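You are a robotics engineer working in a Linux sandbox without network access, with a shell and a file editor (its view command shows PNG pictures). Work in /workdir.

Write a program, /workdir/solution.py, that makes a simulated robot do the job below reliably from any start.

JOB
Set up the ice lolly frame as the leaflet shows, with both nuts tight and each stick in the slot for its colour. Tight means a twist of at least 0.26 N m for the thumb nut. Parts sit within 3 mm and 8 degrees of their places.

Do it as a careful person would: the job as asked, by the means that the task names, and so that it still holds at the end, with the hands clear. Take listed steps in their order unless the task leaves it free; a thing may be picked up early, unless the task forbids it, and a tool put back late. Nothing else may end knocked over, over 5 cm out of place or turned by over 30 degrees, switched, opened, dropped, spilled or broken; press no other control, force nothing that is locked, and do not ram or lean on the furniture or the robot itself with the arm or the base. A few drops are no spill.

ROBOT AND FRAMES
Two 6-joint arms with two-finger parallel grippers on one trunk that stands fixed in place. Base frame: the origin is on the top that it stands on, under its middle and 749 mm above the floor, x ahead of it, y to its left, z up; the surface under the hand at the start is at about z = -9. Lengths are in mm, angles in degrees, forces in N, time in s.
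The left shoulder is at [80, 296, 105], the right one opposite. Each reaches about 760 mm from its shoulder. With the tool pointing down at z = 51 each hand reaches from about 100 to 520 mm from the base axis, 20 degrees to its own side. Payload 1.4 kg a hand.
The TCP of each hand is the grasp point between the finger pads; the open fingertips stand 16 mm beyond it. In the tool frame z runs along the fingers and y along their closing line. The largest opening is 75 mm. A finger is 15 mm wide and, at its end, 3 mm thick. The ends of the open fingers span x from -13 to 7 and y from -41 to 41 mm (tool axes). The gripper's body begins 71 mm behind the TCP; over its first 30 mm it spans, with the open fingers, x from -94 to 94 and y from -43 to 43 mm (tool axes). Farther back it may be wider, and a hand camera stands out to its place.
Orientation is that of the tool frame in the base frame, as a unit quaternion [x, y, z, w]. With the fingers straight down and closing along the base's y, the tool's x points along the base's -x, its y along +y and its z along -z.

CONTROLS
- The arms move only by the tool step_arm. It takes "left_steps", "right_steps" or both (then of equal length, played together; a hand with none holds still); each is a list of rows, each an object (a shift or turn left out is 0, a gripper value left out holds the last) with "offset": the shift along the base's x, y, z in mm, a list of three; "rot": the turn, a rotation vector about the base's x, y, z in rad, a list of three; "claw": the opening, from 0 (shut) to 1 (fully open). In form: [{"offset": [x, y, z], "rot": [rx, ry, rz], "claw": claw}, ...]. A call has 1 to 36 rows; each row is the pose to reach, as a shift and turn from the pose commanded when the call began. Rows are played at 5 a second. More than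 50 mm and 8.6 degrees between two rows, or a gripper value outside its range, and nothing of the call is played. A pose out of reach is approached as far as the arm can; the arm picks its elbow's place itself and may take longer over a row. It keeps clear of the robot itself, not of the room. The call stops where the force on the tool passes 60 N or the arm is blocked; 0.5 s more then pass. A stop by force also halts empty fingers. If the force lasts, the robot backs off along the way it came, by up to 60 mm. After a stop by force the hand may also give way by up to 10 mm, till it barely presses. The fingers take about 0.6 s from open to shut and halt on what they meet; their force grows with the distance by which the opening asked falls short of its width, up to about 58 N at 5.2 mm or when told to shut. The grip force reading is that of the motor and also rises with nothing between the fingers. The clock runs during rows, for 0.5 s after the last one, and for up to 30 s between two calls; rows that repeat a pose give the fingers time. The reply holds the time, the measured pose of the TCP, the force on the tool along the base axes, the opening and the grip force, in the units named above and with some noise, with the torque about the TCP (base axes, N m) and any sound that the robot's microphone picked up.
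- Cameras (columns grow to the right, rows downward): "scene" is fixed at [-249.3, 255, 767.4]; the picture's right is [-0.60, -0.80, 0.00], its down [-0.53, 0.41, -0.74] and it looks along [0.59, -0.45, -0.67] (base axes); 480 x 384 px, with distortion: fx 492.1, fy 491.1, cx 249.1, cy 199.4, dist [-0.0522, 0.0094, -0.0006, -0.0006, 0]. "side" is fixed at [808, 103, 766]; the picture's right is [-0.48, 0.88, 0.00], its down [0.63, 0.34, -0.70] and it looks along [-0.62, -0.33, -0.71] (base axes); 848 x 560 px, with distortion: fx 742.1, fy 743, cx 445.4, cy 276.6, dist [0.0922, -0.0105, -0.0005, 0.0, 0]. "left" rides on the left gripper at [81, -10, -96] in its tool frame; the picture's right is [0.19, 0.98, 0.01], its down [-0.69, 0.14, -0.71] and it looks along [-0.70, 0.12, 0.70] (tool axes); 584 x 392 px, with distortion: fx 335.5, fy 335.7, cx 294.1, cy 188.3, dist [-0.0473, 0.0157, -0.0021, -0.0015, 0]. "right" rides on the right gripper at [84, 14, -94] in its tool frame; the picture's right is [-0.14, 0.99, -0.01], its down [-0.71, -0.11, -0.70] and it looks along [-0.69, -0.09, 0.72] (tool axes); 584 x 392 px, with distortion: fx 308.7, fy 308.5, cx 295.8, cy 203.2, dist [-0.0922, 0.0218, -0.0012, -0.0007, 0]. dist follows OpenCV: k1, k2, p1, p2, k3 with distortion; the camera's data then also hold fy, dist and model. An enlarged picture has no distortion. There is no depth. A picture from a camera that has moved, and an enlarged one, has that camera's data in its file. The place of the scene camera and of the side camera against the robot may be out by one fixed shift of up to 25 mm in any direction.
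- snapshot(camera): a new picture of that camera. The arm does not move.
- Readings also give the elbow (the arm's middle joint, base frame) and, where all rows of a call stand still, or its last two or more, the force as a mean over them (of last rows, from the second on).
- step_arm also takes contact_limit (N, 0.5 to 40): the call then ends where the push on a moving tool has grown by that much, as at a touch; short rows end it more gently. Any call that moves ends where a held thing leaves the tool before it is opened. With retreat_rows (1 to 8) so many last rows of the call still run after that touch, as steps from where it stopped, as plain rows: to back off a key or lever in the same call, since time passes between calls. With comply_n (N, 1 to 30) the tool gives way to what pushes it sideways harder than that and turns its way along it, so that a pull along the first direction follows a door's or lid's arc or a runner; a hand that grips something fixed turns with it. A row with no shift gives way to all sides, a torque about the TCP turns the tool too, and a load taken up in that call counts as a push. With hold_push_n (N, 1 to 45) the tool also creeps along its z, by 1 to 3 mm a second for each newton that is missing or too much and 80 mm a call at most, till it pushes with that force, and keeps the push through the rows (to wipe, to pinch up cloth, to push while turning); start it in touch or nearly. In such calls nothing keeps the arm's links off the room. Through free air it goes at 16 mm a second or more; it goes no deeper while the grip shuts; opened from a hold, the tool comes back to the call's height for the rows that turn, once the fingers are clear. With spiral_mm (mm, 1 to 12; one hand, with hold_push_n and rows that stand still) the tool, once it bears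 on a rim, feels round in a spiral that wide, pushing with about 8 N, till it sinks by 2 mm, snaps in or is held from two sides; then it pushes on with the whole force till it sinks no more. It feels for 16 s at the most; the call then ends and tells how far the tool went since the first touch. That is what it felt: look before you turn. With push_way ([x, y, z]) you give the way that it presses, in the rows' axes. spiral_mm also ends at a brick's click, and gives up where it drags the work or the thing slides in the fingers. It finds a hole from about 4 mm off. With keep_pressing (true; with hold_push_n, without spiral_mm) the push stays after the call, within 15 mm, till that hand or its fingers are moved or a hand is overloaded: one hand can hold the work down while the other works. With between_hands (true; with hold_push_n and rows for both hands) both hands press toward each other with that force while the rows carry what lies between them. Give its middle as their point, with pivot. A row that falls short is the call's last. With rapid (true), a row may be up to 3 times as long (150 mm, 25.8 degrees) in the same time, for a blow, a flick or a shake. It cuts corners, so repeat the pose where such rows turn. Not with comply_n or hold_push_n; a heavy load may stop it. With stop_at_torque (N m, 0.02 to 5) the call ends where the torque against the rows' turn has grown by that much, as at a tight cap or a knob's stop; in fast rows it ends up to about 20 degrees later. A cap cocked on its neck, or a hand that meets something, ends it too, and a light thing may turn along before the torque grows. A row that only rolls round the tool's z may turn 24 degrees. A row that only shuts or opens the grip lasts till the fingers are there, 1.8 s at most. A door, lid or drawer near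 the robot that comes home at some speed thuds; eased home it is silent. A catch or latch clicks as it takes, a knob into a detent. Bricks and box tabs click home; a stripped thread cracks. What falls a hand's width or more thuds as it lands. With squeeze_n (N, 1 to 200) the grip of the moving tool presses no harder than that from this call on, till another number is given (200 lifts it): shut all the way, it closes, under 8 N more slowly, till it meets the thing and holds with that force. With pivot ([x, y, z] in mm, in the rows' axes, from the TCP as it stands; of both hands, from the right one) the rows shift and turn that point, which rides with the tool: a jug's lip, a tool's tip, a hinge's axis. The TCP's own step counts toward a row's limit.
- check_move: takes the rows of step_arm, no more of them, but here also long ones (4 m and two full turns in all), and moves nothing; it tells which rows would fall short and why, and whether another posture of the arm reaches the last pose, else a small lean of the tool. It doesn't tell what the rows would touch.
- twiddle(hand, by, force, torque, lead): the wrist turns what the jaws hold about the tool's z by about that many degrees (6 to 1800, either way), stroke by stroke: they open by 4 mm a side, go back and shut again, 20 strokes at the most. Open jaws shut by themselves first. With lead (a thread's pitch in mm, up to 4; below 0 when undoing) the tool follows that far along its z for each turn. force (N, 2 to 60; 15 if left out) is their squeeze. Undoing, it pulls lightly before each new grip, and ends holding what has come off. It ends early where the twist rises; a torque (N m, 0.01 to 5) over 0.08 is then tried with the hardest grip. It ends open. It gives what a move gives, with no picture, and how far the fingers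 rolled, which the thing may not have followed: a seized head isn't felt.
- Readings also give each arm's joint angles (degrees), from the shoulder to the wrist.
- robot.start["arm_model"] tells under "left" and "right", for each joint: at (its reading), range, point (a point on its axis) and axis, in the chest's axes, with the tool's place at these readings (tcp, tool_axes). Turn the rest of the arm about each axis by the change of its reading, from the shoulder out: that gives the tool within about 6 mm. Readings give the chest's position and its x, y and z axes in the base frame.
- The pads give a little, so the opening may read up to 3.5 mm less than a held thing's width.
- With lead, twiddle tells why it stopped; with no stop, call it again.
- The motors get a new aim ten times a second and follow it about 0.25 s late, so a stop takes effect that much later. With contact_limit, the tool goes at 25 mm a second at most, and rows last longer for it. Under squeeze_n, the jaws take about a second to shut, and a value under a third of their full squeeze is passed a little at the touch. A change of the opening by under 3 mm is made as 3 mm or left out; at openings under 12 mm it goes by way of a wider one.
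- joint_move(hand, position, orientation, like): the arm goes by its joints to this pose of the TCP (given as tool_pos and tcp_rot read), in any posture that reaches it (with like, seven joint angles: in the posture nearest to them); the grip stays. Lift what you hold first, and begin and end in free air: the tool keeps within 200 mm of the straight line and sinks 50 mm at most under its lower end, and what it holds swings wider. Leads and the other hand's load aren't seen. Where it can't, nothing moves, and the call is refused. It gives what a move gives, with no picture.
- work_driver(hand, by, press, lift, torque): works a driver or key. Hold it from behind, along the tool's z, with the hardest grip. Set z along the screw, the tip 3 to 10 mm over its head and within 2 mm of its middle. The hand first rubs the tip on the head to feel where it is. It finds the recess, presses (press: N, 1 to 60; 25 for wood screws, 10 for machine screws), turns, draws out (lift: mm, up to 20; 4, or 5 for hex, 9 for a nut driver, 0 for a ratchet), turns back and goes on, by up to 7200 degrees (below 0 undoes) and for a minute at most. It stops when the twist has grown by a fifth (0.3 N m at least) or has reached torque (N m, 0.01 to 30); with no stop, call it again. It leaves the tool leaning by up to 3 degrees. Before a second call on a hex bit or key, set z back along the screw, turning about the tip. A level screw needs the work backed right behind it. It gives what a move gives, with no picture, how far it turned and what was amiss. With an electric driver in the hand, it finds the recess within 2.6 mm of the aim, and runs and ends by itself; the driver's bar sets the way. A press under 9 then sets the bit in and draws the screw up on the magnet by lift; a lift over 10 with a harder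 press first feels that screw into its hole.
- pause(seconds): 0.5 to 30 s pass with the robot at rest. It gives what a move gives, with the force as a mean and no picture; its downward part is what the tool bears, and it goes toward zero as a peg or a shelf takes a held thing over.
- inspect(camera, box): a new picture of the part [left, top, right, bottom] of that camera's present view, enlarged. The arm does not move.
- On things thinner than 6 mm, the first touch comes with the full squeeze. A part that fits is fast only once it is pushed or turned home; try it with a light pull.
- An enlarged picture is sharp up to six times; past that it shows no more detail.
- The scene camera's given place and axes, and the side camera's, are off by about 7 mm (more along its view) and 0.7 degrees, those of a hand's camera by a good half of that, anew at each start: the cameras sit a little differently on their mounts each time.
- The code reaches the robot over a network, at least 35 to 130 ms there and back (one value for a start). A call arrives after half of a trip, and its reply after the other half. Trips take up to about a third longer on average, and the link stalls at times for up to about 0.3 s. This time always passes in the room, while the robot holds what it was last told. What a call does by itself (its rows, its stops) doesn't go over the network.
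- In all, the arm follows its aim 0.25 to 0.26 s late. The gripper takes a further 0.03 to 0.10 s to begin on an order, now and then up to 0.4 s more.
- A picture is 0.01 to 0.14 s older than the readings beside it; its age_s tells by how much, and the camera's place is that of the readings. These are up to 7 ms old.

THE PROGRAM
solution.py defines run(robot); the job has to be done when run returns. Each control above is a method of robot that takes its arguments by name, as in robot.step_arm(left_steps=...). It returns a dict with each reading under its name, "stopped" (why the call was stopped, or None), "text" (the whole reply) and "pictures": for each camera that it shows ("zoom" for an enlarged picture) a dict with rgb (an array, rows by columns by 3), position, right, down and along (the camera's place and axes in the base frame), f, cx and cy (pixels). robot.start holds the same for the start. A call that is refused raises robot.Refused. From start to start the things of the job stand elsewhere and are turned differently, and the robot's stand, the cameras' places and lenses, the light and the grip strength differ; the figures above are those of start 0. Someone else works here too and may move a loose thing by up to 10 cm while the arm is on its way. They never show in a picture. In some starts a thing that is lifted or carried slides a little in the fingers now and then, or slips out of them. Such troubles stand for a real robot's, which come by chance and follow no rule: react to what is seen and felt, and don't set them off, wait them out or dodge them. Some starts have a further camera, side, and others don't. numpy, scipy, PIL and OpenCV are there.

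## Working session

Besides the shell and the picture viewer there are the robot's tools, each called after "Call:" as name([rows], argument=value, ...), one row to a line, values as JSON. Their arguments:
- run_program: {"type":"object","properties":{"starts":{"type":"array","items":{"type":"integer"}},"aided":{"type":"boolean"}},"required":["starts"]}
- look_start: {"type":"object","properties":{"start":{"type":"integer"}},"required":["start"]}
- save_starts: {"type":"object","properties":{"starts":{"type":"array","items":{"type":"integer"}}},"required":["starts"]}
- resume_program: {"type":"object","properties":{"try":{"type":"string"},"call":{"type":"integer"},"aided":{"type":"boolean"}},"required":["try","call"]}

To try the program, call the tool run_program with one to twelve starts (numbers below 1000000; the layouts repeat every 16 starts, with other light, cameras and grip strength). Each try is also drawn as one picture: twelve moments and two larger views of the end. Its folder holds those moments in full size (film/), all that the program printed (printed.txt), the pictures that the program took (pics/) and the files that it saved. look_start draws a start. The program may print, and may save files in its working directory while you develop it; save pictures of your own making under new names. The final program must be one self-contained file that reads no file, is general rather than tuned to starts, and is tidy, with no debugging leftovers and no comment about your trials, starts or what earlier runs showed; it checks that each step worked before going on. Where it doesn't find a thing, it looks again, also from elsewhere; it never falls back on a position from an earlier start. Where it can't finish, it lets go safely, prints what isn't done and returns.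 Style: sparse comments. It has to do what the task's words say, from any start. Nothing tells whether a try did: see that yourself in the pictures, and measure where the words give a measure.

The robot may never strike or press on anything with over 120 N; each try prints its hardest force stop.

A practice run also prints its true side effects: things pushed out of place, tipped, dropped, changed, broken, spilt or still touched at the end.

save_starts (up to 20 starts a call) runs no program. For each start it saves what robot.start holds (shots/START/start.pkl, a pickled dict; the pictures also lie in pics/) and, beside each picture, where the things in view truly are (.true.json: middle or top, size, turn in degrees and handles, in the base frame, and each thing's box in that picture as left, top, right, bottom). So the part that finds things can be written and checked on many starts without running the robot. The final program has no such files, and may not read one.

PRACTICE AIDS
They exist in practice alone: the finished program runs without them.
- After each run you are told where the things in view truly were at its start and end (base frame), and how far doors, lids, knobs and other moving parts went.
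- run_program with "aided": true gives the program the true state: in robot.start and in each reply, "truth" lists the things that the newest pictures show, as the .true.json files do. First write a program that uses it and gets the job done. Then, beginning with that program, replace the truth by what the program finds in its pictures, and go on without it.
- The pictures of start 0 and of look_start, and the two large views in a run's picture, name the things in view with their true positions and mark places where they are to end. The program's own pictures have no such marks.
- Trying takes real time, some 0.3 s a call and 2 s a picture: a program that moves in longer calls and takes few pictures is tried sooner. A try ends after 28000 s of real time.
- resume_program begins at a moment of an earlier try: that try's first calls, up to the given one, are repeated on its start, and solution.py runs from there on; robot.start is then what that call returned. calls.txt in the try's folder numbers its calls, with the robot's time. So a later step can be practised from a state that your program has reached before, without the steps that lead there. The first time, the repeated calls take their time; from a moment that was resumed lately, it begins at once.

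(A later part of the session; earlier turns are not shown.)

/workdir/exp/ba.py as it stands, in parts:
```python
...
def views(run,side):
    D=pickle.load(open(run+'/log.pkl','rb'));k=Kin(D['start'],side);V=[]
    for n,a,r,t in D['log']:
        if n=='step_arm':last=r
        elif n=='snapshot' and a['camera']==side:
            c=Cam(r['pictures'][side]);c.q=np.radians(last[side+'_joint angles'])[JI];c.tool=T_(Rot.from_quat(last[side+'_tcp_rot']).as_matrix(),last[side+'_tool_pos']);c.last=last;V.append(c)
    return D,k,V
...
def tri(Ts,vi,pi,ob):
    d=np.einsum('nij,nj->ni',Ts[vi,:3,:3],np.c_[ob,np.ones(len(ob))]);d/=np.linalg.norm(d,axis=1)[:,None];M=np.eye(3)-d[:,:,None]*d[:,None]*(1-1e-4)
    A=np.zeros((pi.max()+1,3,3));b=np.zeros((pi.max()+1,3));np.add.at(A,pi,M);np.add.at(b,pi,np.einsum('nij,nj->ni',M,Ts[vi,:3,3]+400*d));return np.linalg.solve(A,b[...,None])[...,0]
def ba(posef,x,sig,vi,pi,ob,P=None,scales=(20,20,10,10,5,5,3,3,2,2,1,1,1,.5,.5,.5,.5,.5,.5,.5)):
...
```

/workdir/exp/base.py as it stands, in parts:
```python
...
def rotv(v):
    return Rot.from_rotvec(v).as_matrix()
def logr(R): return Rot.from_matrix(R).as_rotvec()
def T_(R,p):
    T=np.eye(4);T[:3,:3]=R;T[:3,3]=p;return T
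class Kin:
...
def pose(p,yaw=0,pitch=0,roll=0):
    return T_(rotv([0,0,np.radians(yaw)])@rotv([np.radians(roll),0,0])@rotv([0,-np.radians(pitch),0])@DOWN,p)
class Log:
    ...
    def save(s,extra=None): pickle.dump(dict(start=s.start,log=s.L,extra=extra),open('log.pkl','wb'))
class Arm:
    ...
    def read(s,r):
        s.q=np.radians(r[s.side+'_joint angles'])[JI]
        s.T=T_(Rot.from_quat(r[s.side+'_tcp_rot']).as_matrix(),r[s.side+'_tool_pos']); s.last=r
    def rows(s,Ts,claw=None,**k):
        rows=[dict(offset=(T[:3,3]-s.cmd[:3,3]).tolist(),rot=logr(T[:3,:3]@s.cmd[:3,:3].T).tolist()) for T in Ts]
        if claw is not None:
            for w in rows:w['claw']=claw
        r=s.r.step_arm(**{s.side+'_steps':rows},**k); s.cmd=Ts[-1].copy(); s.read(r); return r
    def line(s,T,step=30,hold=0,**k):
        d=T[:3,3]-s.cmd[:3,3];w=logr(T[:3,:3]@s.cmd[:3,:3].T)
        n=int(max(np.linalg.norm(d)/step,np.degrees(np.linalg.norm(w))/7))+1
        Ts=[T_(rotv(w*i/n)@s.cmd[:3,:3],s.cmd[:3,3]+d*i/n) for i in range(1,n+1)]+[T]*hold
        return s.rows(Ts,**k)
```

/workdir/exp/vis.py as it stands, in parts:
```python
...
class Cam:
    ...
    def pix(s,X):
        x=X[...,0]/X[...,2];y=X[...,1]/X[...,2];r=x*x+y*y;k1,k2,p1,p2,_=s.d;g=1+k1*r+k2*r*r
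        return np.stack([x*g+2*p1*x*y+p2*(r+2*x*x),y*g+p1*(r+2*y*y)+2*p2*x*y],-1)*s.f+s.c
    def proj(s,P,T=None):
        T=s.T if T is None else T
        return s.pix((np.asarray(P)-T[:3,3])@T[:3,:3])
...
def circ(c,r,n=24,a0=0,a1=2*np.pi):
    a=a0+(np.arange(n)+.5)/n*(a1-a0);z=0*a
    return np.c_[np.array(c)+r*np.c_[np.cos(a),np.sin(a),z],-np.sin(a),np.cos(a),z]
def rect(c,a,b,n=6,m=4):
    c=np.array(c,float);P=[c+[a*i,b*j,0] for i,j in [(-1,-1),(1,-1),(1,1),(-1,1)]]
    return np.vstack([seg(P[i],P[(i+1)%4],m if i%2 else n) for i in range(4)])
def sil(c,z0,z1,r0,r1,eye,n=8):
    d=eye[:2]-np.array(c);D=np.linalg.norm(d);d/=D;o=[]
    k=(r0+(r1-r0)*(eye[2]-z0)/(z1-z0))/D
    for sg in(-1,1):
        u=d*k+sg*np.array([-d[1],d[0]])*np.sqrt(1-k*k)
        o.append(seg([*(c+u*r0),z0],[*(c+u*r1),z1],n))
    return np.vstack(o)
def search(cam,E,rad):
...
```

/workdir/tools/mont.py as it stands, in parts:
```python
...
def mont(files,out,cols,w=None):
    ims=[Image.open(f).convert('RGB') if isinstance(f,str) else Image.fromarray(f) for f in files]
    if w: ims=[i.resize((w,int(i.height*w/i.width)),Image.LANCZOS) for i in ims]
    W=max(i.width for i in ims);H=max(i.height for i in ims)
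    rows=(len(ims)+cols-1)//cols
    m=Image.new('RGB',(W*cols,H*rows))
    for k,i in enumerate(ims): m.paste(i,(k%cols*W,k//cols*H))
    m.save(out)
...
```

```bash
cd /workdir; cat >> exp/ba.py <<'E'
def fkb(k,Q,G=None):
    Q=np.atleast_2d(Q);T=np.tile(np.eye(4),(len(Q),1,1));ax=[];pt=[]
    for i in range(6):
        if G is not None:
            R=rotv(np.radians(G[i,3:]));T=T@T_(R,k.pt[i]-R@k.pt[i]+G[i,:3])
        ax.append(T[:,:3,:3]@k.ax[i]);pt.append(T[:,:3,:3]@k.pt[i]+T[:,:3,3])
        R=rotv(k.ax[i]*(Q[:,i]-k.q0[i])[:,None]);M=np.tile(np.eye(4),(len(Q),1,1));M[:,:3,:3]=R;M[:,:3,3]=k.pt[i]-R@k.pt[i];T=T@M
    return T@k.T0,np.stack(ax,1),np.stack(pt,1)
def grav(k,Q):
    T,ax,pt=fkb(k,Q)
    ms=[(1,1.5,(pt[:,1]+pt[:,2])/2),(2,1.0,(pt[:,2]+pt[:,3])/2),(3,.45,(pt[:,3]*.3+pt[:,5]*.7)),(4,.4,pt[:,5]),(5,.8,T[:,:3,3]+T[:,:3,:3]@[-30,0,-95])]
    tau=np.zeros((len(T),6))
    for j,m,c in ms:
        for i in range(j+1):tau[:,i]+=(np.cross((c-pt[:,i])/1000,[0,0,-9.81*m])*ax[:,i]).sum(1)
    return tau
E
cat > /tmp/b2.py <<'E'
exec(open('exp/ba.py').read())
for run,side in [('t0','left'),('12','left')]:
    st,TC,Q,vi,pi,ob=pickle.load(open(f'/tmp/ba_{run}_{side}.pkl','rb'));k=Kin(st,side);Q=np.array(Q);n=len(Q)
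    def f(x): return fkb(k,Q+np.radians(x[:6]+x[12:].reshape(-1,6)))[0]@T_(TC[:3,:3]@rotv(np.radians(x[9:12])),TC[:3,3]+x[6:9])
    x,P,sd=ba(f,np.zeros(12+6*n),np.r_[[3]*6,[3]*3,[.3]*3,[.3]*6*n],vi,pi,ob);print(x[:12],sd[:12]);d=x[12:].reshape(-1,6);print(d.std(0))
    tau=grav(k,Q);dr=np.sign(np.diff(Q,axis=0,prepend=Q[:1]))
    for j in range(6):
        A=np.c_[np.ones(n),tau[:,j],dr[:,j],np.sin(Q[:,j]),np.cos(Q[:,j]),np.tanh(tau[:,j]/.03)*(j>3)];c=np.linalg.lstsq(A,d[:,j],rcond=1e-6)[0];print(j,c,(d[:,j]-A@c).std().round(3))
    if run=='t0':
        for i in np.argsort(Q[:,4]):print(np.degrees(Q[i]).round(),d[i],tau[i,1:],dr[i].astype(int))
E
export OMP_NUM_THREADS=1; time python3 /tmp/b2.py
```

```text
obs 4662 median px 0.247 inl 0.762
[-0.49 -1.47 -2.3   3.05  0.53 -1.08 -6.35  1.84 -3.02 -0.69  0.09  0.08] [0.14 0.14 0.27 0.26 0.2  0.31 0.47 0.66 0.73 0.07 0.22 0.21]
[0.14 0.26 0.21 0.2  0.4  0.17]
0 [-1.03  0.   -0.    0.87  0.58  0.  ] 0.141
1 [ 3.54 -0.38 -0.09  2.23 -1.22  0.  ] 0.177
2 [-1.3   0.1  -0.03  0.7   0.42  0.  ] 0.195
3 [ 1.87 -0.18 -0.01 -1.78 -0.31  0.  ] 0.198
4 [ 2.91 -0.35  0.03 -2.9  -1.2   0.22] 0.35
5 [ 0.25  7.15 -0.25 -0.16 -0.01 -0.36] 0.116
[ 53.  36.  51.  85.  63. -11.] [ 0.14 -0.39  0.29  0.24  0.1  -0.08] [10.41  5.25  0.17  0.29 -0.04] [ 1  1 -1  1 -1  1]
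[ 30.  22.  69.  84.  64. -21.] [ 0.12 -0.19  0.45  0.16 -0.82  0.05] [ 8.51  5.25  0.07  0.28 -0.04] [-1  1 -1  1 -1  1]
[47. 20. 74. 83. 64. 32.] [-0.07 -0.43  0.48 -0.23 -0.55 -0.18] [ 8.31  5.23 -0.01  0.36 -0.04] [-1  1  1  1 -1  1]
[ 55.  12.  76.  81.  65. -23.] [ 0.32  0.   -0.02 -0.03  0.38  0.07] [ 7.22  5.36  0.25  0.25 -0.03] [ 1 -1 -1  1 -1  1]
[52.  7. 72. 81. 66.  1.] [ 0.16  0.57 -0.42 -0.12  0.04  0.07] [ 6.38  5.35  0.53  0.27 -0.04] [-1 -1  1  1 -1  1]
[50.  8. 88. 76. 68. -2.] [ 0.12 -0.04 -0.11  0.1  -0.12  0.07] [ 6.65  5.42  0.15  0.26 -0.04] [-1  1  1  1 -1  1]
[ 49.  -3.  95.  72.  70. -31.] [ 0.16  0.36 -0.41  0.06 -0.01  0.02] [ 5.17  5.64  0.43  0.18 -0.02] [-1 -1  1 -1 -1  1]
[62. 28. 59. 85. 71. 26.] [ 0.03 -0.22  0.05  0.15  0.19 -0.13] [ 9.44  5.26  0.16  0.27 -0.04] [-1  1 -1  1 -1  1]
[62. 22. 66. 74. 71.  1.] [ 0.21 -0.17  0.08  0.18  0.48 -0.01] [ 8.91  5.59  0.47  0.21 -0.03] [ 1  1 -1 -1  1  1]
[65. 34. 45. 81. 73. 36.] [-0.01 -0.01 -0.22  0.32  0.23 -0.26] [10.25  5.37  0.55  0.25 -0.05] [ 1  1 -1 -1  1  1]
[58. 25. 65. 84. 74. 57.] [-0.02 -0.16 -0.18  0.3   0.12 -0.09] [ 9.1   5.32  0.15  0.28 -0.03] [ 1  1 -1  1 -1  1]
[55.  5. 93. 71. 75. 54.] [-0.05 -0.23  0.06 -0.19 -0.34 -0.15] [ 6.38  5.59  0.29  0.27 -0.03] [-1 -1  1  1 -1  1]
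[49.  9. 84. 79. 77. 37.] [-0.1   0.14 -0.3   0.14 -0.45  0.03] [ 6.74  5.41  0.19  0.22 -0.03] [-1 -1  1 -1  1  1]
[41. 18. 69. 77. 78.  3.] [-0.09  0.12 -0.16  0.29 -0.75  0.15] [ 8.2   5.51  0.42  0.15 -0.02] [-1  1 -1 -1  1  1]
[59. 12. 72. 84. 78. 27.] [ 0.16  0.17  0.08 -0.39  0.1   0.04] [ 7.07  5.31  0.32  0.19 -0.03] [-1 -1  1 -1  1  1]
[64. 21. 61. 77. 79. 61.] [-0.06  0.02 -0.05 -0.07  0.11 -0.17] [ 8.77  5.58  0.63  0.21 -0.04] [ 1 -1 -1 -1  1  1]
[59. 16. 74. 68. 80. 45.] [-0.08 -0.07 -0.    0.05 -0.04  0.02] [ 8.26  5.81  0.64  0.18 -0.04] [-1 -1  1 -1 -1  1]
[ 60.  10.  91.  53.  81. 103.] [ 0.12 -0.43  0.11  0.05  0.28 -0.13] [ 7.72  6.15  0.84  0.19 -0.04] [-1 -1  1 -1 -1  1]
[ 41.  30.  54.  79.  81. -40.] [-0.11 -0.23  0.29  0.16 -0.45  0.21] [9.88 5.48 0.48 0.04 0.01] [-1  1 -1  1 -1  1]
[61.  5. 81. 73. 83. 76.] [ 0.04  0.17 -0.12 -0.39 -0.03 -0.09] [ 6.55  5.71  0.62  0.17 -0.04] [-1 -1  1 -1  1  1]
[67. 24. 66. 66. 84. 78.] [-0.19 -0.31  0.07  0.17  0.15 -0.29] [ 9.45  5.9   0.73  0.17 -0.04] [ 1  1 -1 -1  1  1]
[ 45.  23.  69.  73.  86. -42.] [-0.08 -0.3   0.22  0.24 -0.35  0.18] [ 9.05  5.64  0.43 -0.02  0.01] [-1  1 -1  1 -1  1]
[ 48.  14.  65.  72.  87. -62.] [-0.26  0.24  0.05 -0.19 -0.08  0.21] [ 7.85  5.71  0.87 -0.05  0.04] [0 0 0 0 0 0]
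[ 43.  12.  67.  82.  87. -62.] [-0.06  0.32 -0.08 -0.19 -0.34  0.13] [ 7.29  5.4   0.56 -0.06  0.03] [-1 -1  1  1  1  1]
[ 47.  16.  77.  65.  89. -24.] [-0.08 -0.2   0.09  0.32 -0.36  0.24] [ 8.26  5.84  0.61 -0.03  0.01] [-1  1 -1  1 -1  1]
[ 41.   7.  76.  64.  89. -50.] [-0.28  0.39 -0.13  0.   -0.63  0.28] [ 7.05  5.95  0.97 -0.06  0.05] [-1 -1  1 -1  1  1]
[ 63.  -3.  93.  71.  96. -22.] [-0.22  0.37 -0.24 -0.16  0.22 -0.05] [ 5.23  5.69  0.52 -0.11  0.02] [ 1 -1  1 -1  1  1]
[71. 33. 47. 79. 96. 42.] [ 0.23 -0.17  0.07  0.11  0.46  0.05] [10.27  5.48  0.62 -0.   -0.02] [ 1  1 -1  1  1  1]
[ 56.   3.  87.  72.  98. -50.] [ 0.02  0.19  0.02 -0.25  0.09  0.07] [ 6.09  5.69  0.53 -0.18  0.04] [ 1 -1  1  1  1  1]
[ 60.   4.  81.  79.  99. -37.] [ 0.01  0.32 -0.12 -0.24  0.22  0.05] [ 6.15  5.47  0.42 -0.16  0.03] [ 1 -1  1  1  1  1]
[63.  3. 83. 74. 99. -3.] [ 0.04  0.19 -0.1  -0.18  0.19  0.06] [ 6.13  5.61  0.53 -0.11  0.02] [-1  1 -1  1 -1  1]
[ 78.   3.  95.  59. 100. -27.] [-0.04 -0.27  0.21  0.12  0.84 -0.31] [ 6.46  5.94  0.64 -0.16  0.04] [ 1  1 -1 -1  1  1]
[ 74.  13.  81.  65. 104.   6.] [-0.15 -0.24  0.21  0.07  0.47 -0.18] [ 7.85  5.8   0.54 -0.14  0.02] [ 1 -1  1 -1  1  1]
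[ 46.  -3.  90.  79. 104.  44.] [ 0.29  0.46 -0.25 -0.34 -0.64  0.46] [ 4.95  5.48  0.4  -0.09 -0.  ] [-1 -1 -1  1  1 -1]
[ 61.  17.  65.  76. 104. -40.] [-0.06  0.07 -0.02 -0.01  0.18 -0.01] [ 8.15  5.55  0.62 -0.22  0.05] [ 1 -1 -1  1  1  1]
[ 74.  -4. 102.  60. 106.  -3.] [-0.12  0.1  -0.09 -0.09  0.53 -0.24] [ 5.32  5.91  0.62 -0.19  0.03] [ 1 -1  1 -1  1  1]
[ 78.  16.  73.  80. 117.  29.] [-0.05 -0.16  0.15 -0.13  0.59 -0.09] [ 7.86  5.4   0.25 -0.26  0.03] [ 1  1  1 -1  1  1]
obs 5029 median px 0.286 inl 0.729
[-2.3  -1.85 -2.25  5.59 -2.73 -0.4  -7.02  0.23 -4.9  -0.32 -0.23 -0.14] [0.16 0.14 0.2  0.22 0.22 0.31 0.49 0.67 0.82 0.08 0.19 0.24]
[0.13 0.21 0.19 0.21 0.28 0.14]
0 [-0.14  0.   -0.06  0.23 -0.14  0.  ] 0.12
1 [ 2.9  -0.41 -0.03  2.64 -0.32  0.  ] 0.14
2 [-2.51  0.27  0.01  0.87  0.72  0.  ] 0.168
3 [ 0.56 -0.04  0.02 -0.55 -0.06  0.  ] 0.208
4 [-1.86  0.34 -0.11  1.96 -1.3   0.01] 0.24
5 [ 0.04  3.87 -0.1  -0.16  0.06 -0.23] 0.118
real	0m3.036s
user	0m2.781s
sys	0m0.127s
```

```bash
cd /workdir; cat > exp/edgepose.py <<'E'
exec(open('exp/ba.py').read())
import sys;sys.path.append('tools');from mont import mont
def m_cover(eye): return np.vstack([rect([0,0,10],156,24,40,8)]+[circ([sg*143,0,10],4.6,12) for sg in(-1,1)]+[rect([i*42,0,10],7,3.5,4,2) for i in(-2.5,-1.5,1.5,2.5)])
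def m_rack(eye): return np.vstack([rect([0,0,10],155.9,23.9,40,8)]+[circ([sg*143,0,10],4.7,12) for sg in(-1,1)]+[circ([(i-2.5)*42,0,10],16.25) for i in range(6)])
def m_stand(eye):
    E=[]
    for sg in(-1,1):
        c=np.array([sg*143.,0]);E+=[sil(c,8,64,8,8,eye,14),sil(c,70,100,3.9,3.9,eye,10),sil(c,100,112,4,4,eye,4)]
    return np.vstack(E)
def m_mould(eye): return np.vstack([circ([0,0,77],13.3,20),sil(np.zeros(2),4,45,12.75,14.8,eye,6)])
def run(rn):
  out={}
  for side in ['right','left']:
    D,k,V=views(rn,side);st,TC,Q,vi,pi,ob=pickle.load(open(f'/tmp/ba_{rn[-2:]}_{side}.pkl','rb'));Q=np.array(Q);n=len(Q)
    def f(x): return fkb(k,Q+np.radians(x[:6]+x[12:].reshape(-1,6)))[0]@T_(TC[:3,:3]@rotv(np.radians(x[9:12])),TC[:3,3]+x[6:9])
    x,P,sd=ba(f,np.zeros(12+6*n),np.r_[[1,1,1,3,3,3],[3]*3,[.3]*3,[.2]*6*n],vi,pi,ob);Ts=f(x)
    dark=np.mean([v.rgb.max(2)<95 for v in V],0)>.8
    mask=~cv2.dilate(cv2.morphologyEx(dark.astype(np.uint8),cv2.MORPH_CLOSE,np.ones((31,31))),np.ones((15,15))).astype(bool);mask[280:,:150]=0;mask[280:,-150:]=0
    O=[];M=[]
    for t in D['start']['truth']:
        m={'mould stand':m_stand,'mould rack':m_rack,'slotted cover':m_cover,'lolly mould':m_mould}.get(t['name'])
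        if m:M.append(m);O.append([*t['centre'][:2],t['yaw']])
        if m==m_stand:s=t['size'][0]/312
    z=np.mean([t['centre'][2]-t['size'][2]/2 for t in D['start']['truth'] if 'stick' not in t['name']]);O=np.array(O);O0=O.copy()
    def local(eye): 
        E=[m(rotv([0,0,-np.radians(o[2])])@(eye-[o[0],o[1],z])/s) for m,o in zip(M,O)];return np.vstack(E),np.repeat(np.arange(len(E)),[len(e) for e in E])
    def world(E,ix,O):
        R=rotv(np.c_[0*O[:,:2],np.radians(O[:,2])])[ix];return np.c_[np.einsum('nij,nj->ni',R,E[:,:3])*s+np.c_[O[ix,:2],z+0*ix],np.einsum('nij,nj->ni',R,E[:,3:])]
    for it,rad in enumerate([12,12,10,8,8,6,6,6,5,5,4,4,3,3,2,2,2,2]):
        N=6*n+O.size;H=np.zeros((N,N));g=np.zeros(N);es=[]
        for i,v in enumerate(V):
            v.T=Ts[i];E,ix=local(v.T[:3,3]);W=world(E,ix,O);X=(W[:,:3]-v.T[:3,3])@v.T[:3,:3];u=v.proj(W[:,:3]);ok=(X[:,2]>50)&(np.abs(X[:,:2]/X[:,2:]).max(1)<1.1)&(u>0).all(1)&(u<[583,391]).all(1)
            ok[ok]=mask[u[ok,1].astype(int),u[ok,0].astype(int)];W=W[ok];ix=ix[ok];X=X[ok];u=u[ok]
            m,nn,ok=search(v,W,rad);r=((u-m)*nn).sum(1);w=ok/(1+(r/(rad/6))**2)/.15**2;es+=list(np.abs(r[ok]))
            Jx=np.stack([((v.pix(X+.01*e)-u)*nn).sum(1)/.01 for e in np.eye(3)],1)@v.T[:3,:3].T
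            J=np.zeros((len(r),N));J[:,6*i:6*i+6]=-np.c_[Jx,np.cross(W[:,:3],Jx)];a=np.arange(len(r));d=W[:,:2]-O[ix,:2]
            J[a,6*n+3*ix]=Jx[:,0];J[a,6*n+3*ix+1]=Jx[:,1];J[a,6*n+3*ix+2]=np.radians(d[:,0]*Jx[:,1]-d[:,1]*Jx[:,0])*[M[j]!=m_mould for j in ix]
            H+=J.T@(J*w[:,None]);g+=J.T@(w*r)
        if it<6:
            B=np.zeros((N,6));B[:6*n]=np.tile(np.eye(6),(n,1));dx=-B@np.linalg.solve(B.T@H@B,B.T@g)
        else:
            H0=H.copy();H+=np.diag(np.r_[np.tile([.01]*3+[1e3]*3,n),[11]*O.size]);g[6*n:]+=11*(O-O0).ravel();dx=-np.linalg.solve(H,g)
        O=O+dx[6*n:].reshape(-1,3)
        for i in range(n):Ts[i]=T_(rotv(dx[6*i+3:6*i+6]),dx[6*i:6*i+3])@Ts[i]
    print(rn,side,'edge median',np.median(es),np.abs(O-O0).max(0))
    pickle.dump((st,TC,Q,Ts,np.array([H0[6*i:6*i+6,6*i:6*i+6] for i in range(n)]),[v.last for v in V]),open(f'/tmp/ep_{rn[-2:]}_{side}.pkl','wb'))
for rn in ['runs/005_start0','runs/005_start3','runs/005_start12']:run(rn)
E
export OMP_NUM_THREADS=1; time python3 exp/edgepose.py
cat > /tmp/b3.py <<'E'
exec(open('exp/ba.py').read())
for run in ['t0','t3','12']:
  for side in ['left','right']:
    st,TC,Q,Ts,H,last=pickle.load(open(f'/tmp/ep_{run}_{side}.pkl','rb'));k=Kin(st,side);n=len(Q);tau=grav(k,Q);dr=np.sign(np.diff(Q,axis=0,prepend=Q[:1]))
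    def res(x,use):
        x=x*use
        T=fkb(k,Q+np.radians(x[:6]+x[12:18]*tau+x[18:24]*dr+x[24:30]*np.tanh(tau/.05)+x[30:36]*(Q-Q.mean(0))),x[36:].reshape(6,6))[0]@T_(TC[:3,:3]@rotv(np.radians(x[9:12])),TC[:3,3]+x[6:9])
        D=np.linalg.inv(T)@Ts;return np.c_[D[:,:3,3],np.degrees(logr(D[:,:3,:3]))]
    sig=np.r_[[3]*6,[3]*3,[.3]*3,[.2,.2,.2,2,2,2],[.5]*12,[1]*6,np.tile([1,1,1,.3,.3,.3],6)]
    print(run,side)
    for name,gs in [('off',[]),('flex',[(12,18)]),('flex+dir',[(12,24)]),('+sign',[(12,30)]),('+gain',[(12,36)]),('flex+geom',[(12,18),(36,72)]),('all',[(12,72)])]:
        use=np.zeros(72);use[:12]=1
        for a,b in gs:use[a:b]=1
        r=least_squares(lambda x:np.r_[(res(x,use)/[.3,.3,.3,.06,.06,.06]).ravel(),x/sig],np.zeros(72),loss='soft_l1',f_scale=2,max_nfev=30)
        print('  ',name,np.median(np.abs(res(r.x,use)),0)*1.48, r.x[:36] if name=='+gain' else '')
E
time python3 /tmp/b3.py
```

```text
obs 3981 median px 0.227 inl 0.745
runs/005_start0 right edge median 0.12721441686153936 [0.35 0.99 0.09]
obs 4662 median px 0.247 inl 0.762
runs/005_start0 left edge median 0.17276031523942753 [0.45 1.03 0.1 ]
obs 4590 median px 0.259 inl 0.753
runs/005_start3 right edge median 0.18380311876536376 [2.97 1.55 1.55]
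obs 4675 median px 0.277 inl 0.717
runs/005_start3 left edge median 0.1696166172623583 [0.62 0.82 0.2 ]
obs 3018 median px 0.221 inl 0.737
runs/005_start12 right edge median 0.1421552151441368 [0.56 0.65 0.46]
obs 5029 median px 0.287 inl 0.730
runs/005_start12 left edge median 1.1430428177118332 [6.8  5.35 0.37]
t0 left
   off [1.02 1.38 0.85 0.13 0.19 0.21] 
   flex [0.78 1.35 0.65 0.16 0.16 0.21] 
   flex+dir [0.82 1.27 0.67 0.14 0.13 0.23] 
   +sign [0.81 1.24 0.74 0.14 0.14 0.22] 
   +gain [0.68 1.18 0.81 0.11 0.11 0.21] [ 0.47  0.9  -4.41  1.08  1.45 -0.92 -1.57  0.7   2.76 -0.12  0.08  0.08  0.    0.01  0.61  0.35  3.68  1.13 -0.05 -0.05 -0.01 -0.02  0.04  0.02 -0.    0.02 -0.1  -0.01  0.06 -0.22  0.42  0.79  0.3
  0.35  1.91 -0.04]
   flex+geom [0.48 0.44 0.39 0.07 0.12 0.11] 
   all [0.52 0.53 0.37 0.07 0.1  0.12] 
t0 right
   off [0.62 0.65 0.45 0.29 0.2  0.23] 
   flex [0.56 0.55 0.52 0.3  0.17 0.17] 
   flex+dir [0.52 0.59 0.45 0.28 0.18 0.17] 
   +sign [0.5  0.56 0.42 0.32 0.17 0.17] 
   +gain [0.47 0.59 0.52 0.31 0.16 0.19] [ 0.57 -0.45  0.81 -0.19  1.11 -1.09 -4.78  2.31  1.87 -0.03  0.08 -0.02 -0.    0.2  -0.09  0.24  2.39  0.15 -0.06 -0.03  0.   -0.   -0.01 -0.01 -0.   -0.02  0.02  0.03 -0.07  0.12  0.28 -1.36 -0.02
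  0.39  2.31  0.03]
   flex+geom [0.21 0.26 0.28 0.05 0.07 0.08] 
   all [0.26 0.27 0.21 0.03 0.07 0.06] 
t3 left
   off [2.11 2.22 2.24 0.24 0.37 0.5 ] 
   flex [1.81 2.06 1.65 0.21 0.33 0.47] 
   flex+dir [1.89 2.04 1.44 0.2  0.29 0.41] 
   +sign [1.91 2.   1.63 0.21 0.29 0.46] 
   +gain [1.92 1.84 1.49 0.25 0.32 0.46] [  1.15  -3.9    1.41  -2.77   1.15   0.76   5.16  -3.12 -12.73  -0.05   0.09   0.12  -0.     0.83   0.14   0.34   0.68  -1.31  -0.03  -0.15  -0.06  -0.01  -0.06   0.2    0.    -0.17   0.04   0.
  -0.07  -0.1    0.11  -5.13   0.06   0.72   1.21  -0.22]
   flex+geom [0.4  0.29 0.26 0.07 0.06 0.07] 
   all [0.37 0.22 0.2  0.03 0.07 0.05] 
t3 right
   off [2.85 2.27 2.1  0.29 0.2  0.17] 
   flex [2.33 2.27 1.86 0.23 0.26 0.14] 
   flex+dir [2.07 2.65 1.88 0.23 0.18 0.15] 
   +sign [2.02 2.6  1.63 0.26 0.2  0.16] 
   +gain [2.32 2.12 1.69 0.27 0.18 0.15] [-1.53 -0.03  1.17  2.83 -0.39 -2.32 -3.27  1.01  4.69  0.02  0.24  0.13  0.    0.25 -0.41  0.17 -1.48  0.74 -0.13 -0.09 -0.07 -0.04 -0.02 -0.08 -0.   -0.    0.03  0.27  0.19  0.17  0.66 -2.43 -0.14
 -0.87 -0.51  0.12]
   flex+geom [1.18 0.86 0.8  0.13 0.12 0.12] 
   all [1.   0.77 0.56 0.12 0.11 0.07] 
12 left
   off [3.01 4.08 1.38 0.64 0.64 0.5 ] 
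   flex [2.71 4.21 1.22 0.64 0.52 0.54] 
   flex+dir [2.52 4.3  2.03 0.58 0.6  0.46] 
   +sign [2.51 4.29 2.01 0.59 0.59 0.47] 
   +gain [2.97 4.76 1.83 0.54 0.52 0.46] [-1.45 -2.97  3.04  5.37 -1.47 -1.43 -4.45 -0.72  6.92  0.16 -0.09 -0.02  0.    0.08 -0.88  0.44  4.02 -1.63 -0.01 -0.01  0.03  0.15  0.26  0.29 -0.   -0.07  0.08  0.1   0.01 -0.14  1.18 -0.91 -0.81
 -3.01  0.66 -0.09]
   flex+geom [1.91 3.51 1.45 0.6  0.57 0.53] 
   all [1.45 4.02 1.81 0.57 0.37 0.46] 
12 right
   off [1.55 1.91 2.19 0.17 0.16 0.19] 
   flex [1.45 1.84 0.89 0.14 0.21 0.19] 
   flex+dir [1.48 1.65 0.8  0.11 0.18 0.2 ] 
   +sign [1.5  1.41 0.85 0.12 0.14 0.2 ] 
   +gain [0.93 1.63 0.79 0.13 0.14 0.14] [-0.64 -2.76  4.19 -3.34 -2.33  0.35 -2.6  -1.02 -7.69  0.11  0.07  0.08  0.    0.17 -0.25  0.87  2.62 -0.05 -0.07 -0.04  0.    0.   -0.02  0.08 -0.    0.31  0.1   0.    0.13  0.04  0.54 -0.54 -0.45
  0.1   2.14  0.06]
   flex+geom [0.39 0.32 0.37 0.07 0.1  0.1 ] 
   all [0.23 0.26 0.21 0.06 0.05 0.06] <string>:39: RuntimeWarning: invalid value encountered in sqrt

real	0m28.934s
user	0m28.534s
sys	0m0.232s

real	0m17.203s
user	0m17.078s
sys	0m0.052s
```

```bash
cd /workdir; python3 - <<'E'
s=open('exp/edgepose.py').read()
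s=s.replace("[12,12,10,8,8,6,6,6,5,5,4,4,3,3,2,2,2,2]):\n","[20,16,16,12,12,12,10,10,10,8,8,8,8,8,8,6,6,6,6,6,6,5,5,5,4,4,4,3,3,3,2,2,2,2,2]):\n        if it in(9,12,15,18,21,24,27,30):Ts=smooth(k,TC,Q,Ts)\n")
s=s.replace("def run(rn):","""def smooth(k,TC,Q,Ts):
    tau=grav(k,Q)
    def mod(x):return fkb(k,Q+np.radians(x[:6]+x[12:18]*tau),x[18:].reshape(6,6))[0]@T_(TC[:3,:3]@rotv(np.radians(x[9:12])),TC[:3,3]+x[6:9])
    def res(x):
        D=np.linalg.inv(mod(x))@Ts;return np.c_[D[:,:3,3],np.degrees(logr(D[:,:3,:3]))]
    sig=np.r_[[3]*6,[3]*3,[.3]*3,[.2,.2,.2,2,2,2],[5,5,5,1,1,1],np.tile([1,1,1,.3,.3,.3],5)]
    return mod(least_squares(lambda x:np.r_[(res(x)/[.5,.5,.5,.1,.1,.1]).ravel(),x/sig],np.zeros(54),loss='soft_l1',f_scale=1,max_nfev=20).x)
def run(rn):""")
open('exp/edgepose.py','w').write(s)
E
export OMP_NUM_THREADS=1; time python3 exp/edgepose.py 2>&1 | grep edge
cat > /tmp/b3.py <<'E'
exec(open('exp/ba.py').read())
for run in ['t0','t3','12']:
  for side in ['left','right']:
    st,TC,Q,Ts,H,last=pickle.load(open(f'/tmp/ep_{run}_{side}.pkl','rb'));k=Kin(st,side);n=len(Q);tau=grav(k,Q);dr=np.sign(np.diff(Q,axis=0,prepend=Q[:1]))
    def res(x,use):
        x=x*use
        T=fkb(k,Q+np.radians(x[:6]+x[12:18]*tau+x[18:24]*dr+x[24:30]*np.tanh(tau/.05)+x[30:36]*(Q-Q.mean(0))),x[36:].reshape(6,6))[0]@T_(TC[:3,:3]@rotv(np.radians(x[9:12])),TC[:3,3]+x[6:9])
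        D=np.linalg.inv(T)@Ts;return np.c_[D[:,:3,3],np.degrees(logr(D[:,:3,:3]))]
    sig=np.r_[[3]*6,[3]*3,[.3]*3,[.2,.2,.2,2,2,2],[.5]*12,[1]*6,[5,5,5,1,1,1],np.tile([1,1,1,.3,.3,.3],5)]
    print(run,side)
    for name,gs in [('base',[(36,42)]),('+flex',[(12,18),(36,42)]),('+dir',[(12,30),(36,42)]),('+gain',[(12,42)]),('flex+geom',[(12,18),(36,72)]),('all',[(12,72)])]:
        use=np.zeros(72);use[:12]=1
        for a,b in gs:use[a:b]=1
        r=least_squares(lambda x:np.r_[(res(x,use)/[.2,.2,.2,.04,.04,.04]).ravel(),x/sig],np.zeros(72),loss='soft_l1',f_scale=2,max_nfev=30)
        print('  ',name,np.median(np.abs(res(r.x,use)),0)*1.48,round(r.cost))
    if side=='right':print(r.x.reshape(-1,18))
E
time python3 /tmp/b3.py
```

```text
runs/005_start0 right edge median 0.1281231492757982 [0.34 1.   0.09]
runs/005_start0 left edge median 0.14474043250084395 [0.45 1.05 0.09]
runs/005_start3 right edge median 0.1564621478319297 [0.82 1.26 0.28]
runs/005_start3 left edge median 0.17002697288990593 [0.61 0.82 0.2 ]
runs/005_start12 right edge median 0.14167699217796506 [0.57 0.67 0.46]
runs/005_start12 left edge median 0.16801832616329485 [0.85 0.33 0.43]
t0 left
   base [0.39 0.53 0.42 0.09 0.07 0.14] 471
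   +flex [0.39 0.37 0.3  0.04 0.06 0.05] 278
   +dir [0.39 0.36 0.25 0.04 0.05 0.05] 255
   +gain [0.34 0.28 0.18 0.04 0.04 0.06] 221
   flex+geom [0.32 0.25 0.3  0.04 0.05 0.06] 207
   all [0.29 0.22 0.26 0.03 0.05 0.05] 188
t0 right
   base [0.25 0.36 0.38 0.08 0.09 0.11] 354
   +flex [0.2  0.33 0.33 0.05 0.07 0.07] 236
   +dir [0.25 0.33 0.32 0.04 0.07 0.08] 220
   +gain [0.26 0.31 0.29 0.04 0.07 0.05] 201
   flex+geom [0.21 0.28 0.22 0.05 0.06 0.07] 202
   all [0.25 0.23 0.23 0.04 0.07 0.05] 176
[[ 0.21  0.68 -0.47  0.94  0.6  -1.36 -4.86  1.96  2.74  0.07  0.13  0.04  0.    0.1   0.03  0.09  0.65 -0.48]
 [-0.04 -0.02 -0.02 -0.   -0.02  0.01 -0.    0.02 -0.01  0.06 -0.01  0.08  0.13 -0.4   0.1  -0.24 -0.16  0.04]
 [ 4.18  1.06 -2.06  0.08 -1.36  0.02 -1.01  0.42 -0.08 -0.17  0.32  0.02 -0.48 -0.32 -0.02  0.05 -0.1   0.09]
 [-0.31 -0.6   0.04  0.06 -0.08  0.02 -0.54 -0.23 -1.29 -0.06 -0.03 -0.19  0.5   0.39 -0.28 -0.02  0.04  0.01]]
t3 left
   base [0.4  0.32 0.27 0.1  0.09 0.12] 440
   +flex [0.4  0.36 0.28 0.05 0.06 0.08] 290
   +dir [0.32 0.24 0.29 0.04 0.09 0.07] 213
   +gain [0.38 0.24 0.16 0.03 0.06 0.06] 198
   flex+geom [0.37 0.28 0.23 0.07 0.05 0.07] 260
   all [0.39 0.21 0.17 0.03 0.07 0.05] 175
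t3 right
   base [0.45 0.52 0.51 0.09 0.09 0.15] 524
   +flex [0.36 0.38 0.39 0.08 0.07 0.05] 369
   +dir [0.35 0.41 0.34 0.07 0.07 0.07] 340
   +gain [0.33 0.36 0.36 0.05 0.08 0.05] 317
   flex+geom [0.35 0.34 0.45 0.07 0.08 0.06] 355
   all [0.36 0.35 0.28 0.05 0.07 0.06] 303
[[ 0.04 -0.08  0.2   3.3  -0.73 -1.03 -3.73  1.56  3.    0.11  0.3   0.19  0.    0.11 -0.04  0.07 -0.39  1.66]
 [-0.04 -0.04 -0.03 -0.01 -0.01 -0.02  0.   -0.    0.01  0.13  0.11  0.03  0.11 -0.72 -0.07 -0.18 -0.49  0.07]
 [15.4  -2.01 -4.85 -0.   -0.86  0.    0.15 -0.34 -0.18 -0.17 -0.    0.01  0.39 -0.34  0.91 -0.06  0.   -0.05]
 [-0.09 -0.34  0.06  0.18  0.03  0.    0.1  -0.34 -0.13  0.01  0.03 -0.15  0.1   0.45 -0.3  -0.02 -0.06  0.01]]
12 left
   base [0.36 0.44 0.37 0.1  0.11 0.09] 457
   +flex [0.41 0.29 0.37 0.06 0.08 0.08] 310
   +dir [0.41 0.25 0.33 0.05 0.08 0.06] 273
   +gain [0.43 0.23 0.25 0.05 0.07 0.06] 259
   flex+geom [0.41 0.31 0.37 0.06 0.07 0.07] 276
   all [0.43 0.28 0.26 0.04 0.06 0.04] 238
12 right
   base [0.48 0.36 0.36 0.13 0.15 0.18] 1775
   +flex [0.45 0.33 0.41 0.09 0.09 0.11] 1622
   +dir [0.3  0.4  0.26 0.06 0.09 0.07] 1440
   +gain [0.2  0.35 0.3  0.06 0.05 0.05] 1381
   flex+geom [0.35 0.41 0.36 0.08 0.09 0.11] 1575
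   all [0.19 0.36 0.18 0.05 0.04 0.05] 1343
[[-0.59 -0.87  0.48 -1.68 -2.42  0.39 -4.71 -0.65 -1.2  -0.03  0.13  0.13 -0.    0.05 -0.02  0.04 -0.46  0.27]
 [-0.05 -0.01 -0.   -0.   -0.05  0.02 -0.    0.26  0.01  0.05  0.2   0.03  0.29 -0.16 -0.3  -0.47 -0.    0.05]
 [-6.71 -4.02 -2.06 -0.34 -0.36 -0.07 -0.52 -0.09 -0.08 -0.24 -0.01 -0.    0.45 -0.08  1.18 -0.16  0.   -0.18]
 [ 1.84 -0.08  0.09  0.42 -0.02  0.09  0.21 -0.09 -1.31  0.02 -0.06  0.02  0.22  0.35  0.13  0.    0.02 -0.  ]]
real	1m8.125s
user	1m7.172s
sys	0m0.247s

real	0m17.724s
user	0m17.599s
sys	0m0.064s
```

```bash
cd /workdir
cat > exp/e3.py <<'E'
def run(robot):
    robot=Log(robot); a=Arm(robot,'right'); X=[]
    a.line(pose([200,-540,200],0,25)); T=pose([330,-200,200],30,45); a.line(T)
    p=robot.start['pictures']['side'];R=np.array([p['right'],p['down'],p['along']])
    for ang,claw in [(0,1),(0,.2),(90,1),(-90,.2)]:
        a.line(T@T_(rotv([0,0,np.radians(ang)]),[0,0,0]),claw=claw,hold=4)
        c=R@((a.T@[-10,0,-90,1])[:3]-p['position']);u=c[:2]/c[2]*p['f']+[p['cx'],p['cy']]
        robot.inspect(camera='side',box=[int(u[0]-190),int(u[1]-125),int(u[0]+190),int(u[1]+125)]); robot.snapshot(camera='right')
    T=pose([330,-220,150],90,0); a.line(T); rng=np.random.default_rng(0)
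    for mode in range(5):
        for i in range(14):
            d=rng.normal(size=3)*[.02,.3,2,2,.3][mode]; n=[1,1,1,6,1][mode]; C=a.cmd.copy()
            Ts=[T_(C[:3,:3],C[:3,3]+d*(j+1)/n) for j in range(n)]
            r=a.rows(Ts+[Ts[-1]]*(6*(mode==4))); X.append((mode,d,a.T[:3,3]-a.cmd[:3,3],np.degrees(logr(a.T[:3,:3]@a.cmd[:3,:3].T)),r['t']))
    robot.save(X)
E
cat exp/base.py exp/e3.py > solution.py
```

```text
(no output)
```

Call:
run_program(starts=[0], aided=true)

```text
start 0: the program ran to its end; ended at 109 s after 85 calls; force stops 0; side effects: none; picture: runs/006_start0/film.png
truly, at the start (base frame, mm): mould stand middle [349.0, -218.0, 46.0], turned -89.0 degrees; mould rack middle [203.0, -227.0, -4.0], turned -84.0 degrees; slotted cover middle [434.0, -215.0, -4.0], turned -90.0 degrees; lolly mould middle [214.0, -19.0, 28.0], turned -81.0 degrees; green stick middle [303.0, -448.0, 45.0], turned -87.0 degrees; lolly mould middle [349.0, 108.0, 28.0], turned -114.0 degrees; yellow stick middle [368.0, -445.0, 45.0], turned -87.0 degrees; lolly mould middle [285.0, -28.0, 28.0], turned -116.0 degrees; red stick middle [237.0, -452.0, 45.0], turned -87.0 degrees; lolly mould middle [205.0, 52.0, 28.0], turned -73.0 degrees; red stick middle [270.0, -450.0, 45.0], turned -87.0 degrees; lolly mould middle [444.0, -14.0, 28.0], turned -90.0 degrees; yellow stick middle [401.0, -443.0, 45.0], turned -87.0 degrees; lolly mould middle [394.0, 45.0, 28.0], turned -108.0 degrees; green stick middle [335.0, -446.0, 45.0], turned -87.0 degrees; thumb nut middle [378.0, -523.0, -1.0], turned -75.0 degrees
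truly, at the end (base frame, mm): mould stand middle [349.0, -218.0, 46.0], turned -89.0 degrees; mould rack middle [203.0, -227.0, -4.0], turned -84.0 degrees; slotted cover middle [434.0, -215.0, -4.0], turned -90.0 degrees; lolly mould middle [214.0, -19.0, 28.0], turned -81.0 degrees; green stick middle [303.0, -448.0, 45.0], turned -87.0 degrees; lolly mould middle [349.0, 108.0, 28.0], turned -114.0 degrees; yellow stick middle [368.0, -445.0, 45.0], turned -87.0 degrees; lolly mould middle [285.0, -28.0, 28.0], turned -116.0 degrees; red stick middle [237.0, -452.0, 45.0], turned -87.0 degrees; lolly mould middle [205.0, 52.0, 28.0], turned -73.0 degrees; red stick middle [270.0, -450.0, 45.0], turned -87.0 degrees; lolly mould middle [444.0, -14.0, 28.0], turned -90.0 degrees; yellow stick middle [401.0, -443.0, 45.0], turned -87.0 degrees; lolly mould middle [394.0, 45.0, 28.0], turned -108.0 degrees; green stick middle [335.0, -446.0, 45.0], turned -87.0 degrees; thumb nut middle [378.0, -523.0, -1.0], turned -75.0 degrees
```

```bash
cd /workdir; cat > /tmp/c.py <<'E'
exec(open('exp/base.py').read());exec(open('exp/vis.py').read())
import sys,glob;sys.path.append('tools');from mont import mont
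D=pickle.load(open(sorted(glob.glob('runs/*start0'))[-1]+'/log.pkl','rb'))
for m in range(5):
    X=[x for x in D['extra'] if x[0]==m];E=np.array([np.r_[x[2],x[3]] for x in X]);print(m,E.mean(0),E.std(0),'dt',np.diff([x[4] for x in X]).mean())
    if m in(0,1):
        for x in X[:8]:print('   ',x[1],x[2],x[3])
ims=[];hs=[]
for n,a,r,t in D['log']:
    if n=='step_arm':T=T_(Rot.from_quat(r['right_tcp_rot']).as_matrix(),r['right_tool_pos'])
    if n=='inspect':
        c=Cam(r['pictures']['zoom']);ims.append(c.rgb[:,150:700]);print('mm/px',(c.T[:3,2]@((T@[0,0,-50,1])[:3]-[13,4,-7]-c.T[:3,3]))/c.f[0])
    if n=='snapshot':hs.append(r['pictures']['right']['rgb'][:,17:567])
mont(ims+hs[:2],'/tmp/a.png',3)
E
python3 /tmp/c.py
```

```text
0 [ 1.12 -0.38  0.31  0.   -0.16  0.16] [0.02 0.01 0.02 0.   0.   0.  ] dt 0.7999999999999999
    [ 0.   -0.    0.01] [ 1.1  -0.4   0.29] [ 0.   -0.16  0.16]
    [ 0.   -0.01  0.01] [ 1.1  -0.39  0.28] [ 0.   -0.16  0.16]
    [ 0.03  0.02 -0.01] [ 1.07 -0.41  0.29] [ 0.   -0.16  0.16]
    [-0.03 -0.01  0.  ] [ 1.09 -0.39  0.29] [ 0.   -0.16  0.16]
    [-0.05 -0.   -0.02] [ 1.14 -0.39  0.32] [ 0.   -0.16  0.16]
    [-0.01 -0.01 -0.01] [ 1.16 -0.38  0.32] [ 0.   -0.16  0.16]
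    [ 0.01  0.02 -0.  ] [ 1.15 -0.4   0.33] [ 0.   -0.16  0.16]
    [ 0.03 -0.01  0.01] [ 1.12 -0.39  0.32] [ 0.   -0.16  0.16]
1 [ 0.68 -0.43 -0.06  0.   -0.22  0.1 ] [0.23 0.4  0.32 0.   0.08 0.08] dt 0.8000000000000005
    [0.4  0.23 0.08] [ 0.71 -0.58  0.2 ] [ 0.   -0.16  0.16]
    [-0.09  0.44  0.59] [ 1.    0.08 -0.19] [ 0.   -0.32  0.16]
    [0.54 0.39 0.11] [ 0.46 -0.32 -0.29] [ 0.   -0.32  0.16]
    [-0.36 -0.    0.2 ] [ 0.83 -0.32 -0.49] [ 0.   -0.32  0.16]
    [-0.39  0.12  0.13] [ 1.01 -0.13 -0.62] [ 0.   -0.32  0.16]
    [ 0.21 -0.36 -0.2 ] [ 0.8   0.22 -0.42] [ 0.   -0.32  0.16]
    [-0.13 -0.35  0.52] [ 0.83 -0.33 -0.04] [ 0.   -0.16  0.  ]
    [-0.15  0.1  -0.08] [ 0.98 -0.43  0.03] [ 0.   -0.16  0.  ]
2 [ 0.72 -0.3  -0.21  0.01 -0.15  0.03] [0.45 0.37 0.5  0.09 0.11 0.11] dt 0.7999999999999999
3 [ 0.19 -0.7  -0.02  0.   -0.08  0.06] [0.52 0.23 0.61 0.07 0.11 0.1 ] dt 1.8153846153846156
4 [-0.79 -0.38  0.16  0.   -0.08 -0.03] [0.35 0.3  0.21 0.   0.08 0.04] dt 2.0
mm/px 0.4824748476442444
mm/px 0.48255919397400754
mm/px 0.48160487143749997
mm/px 0.48173988983955074
```

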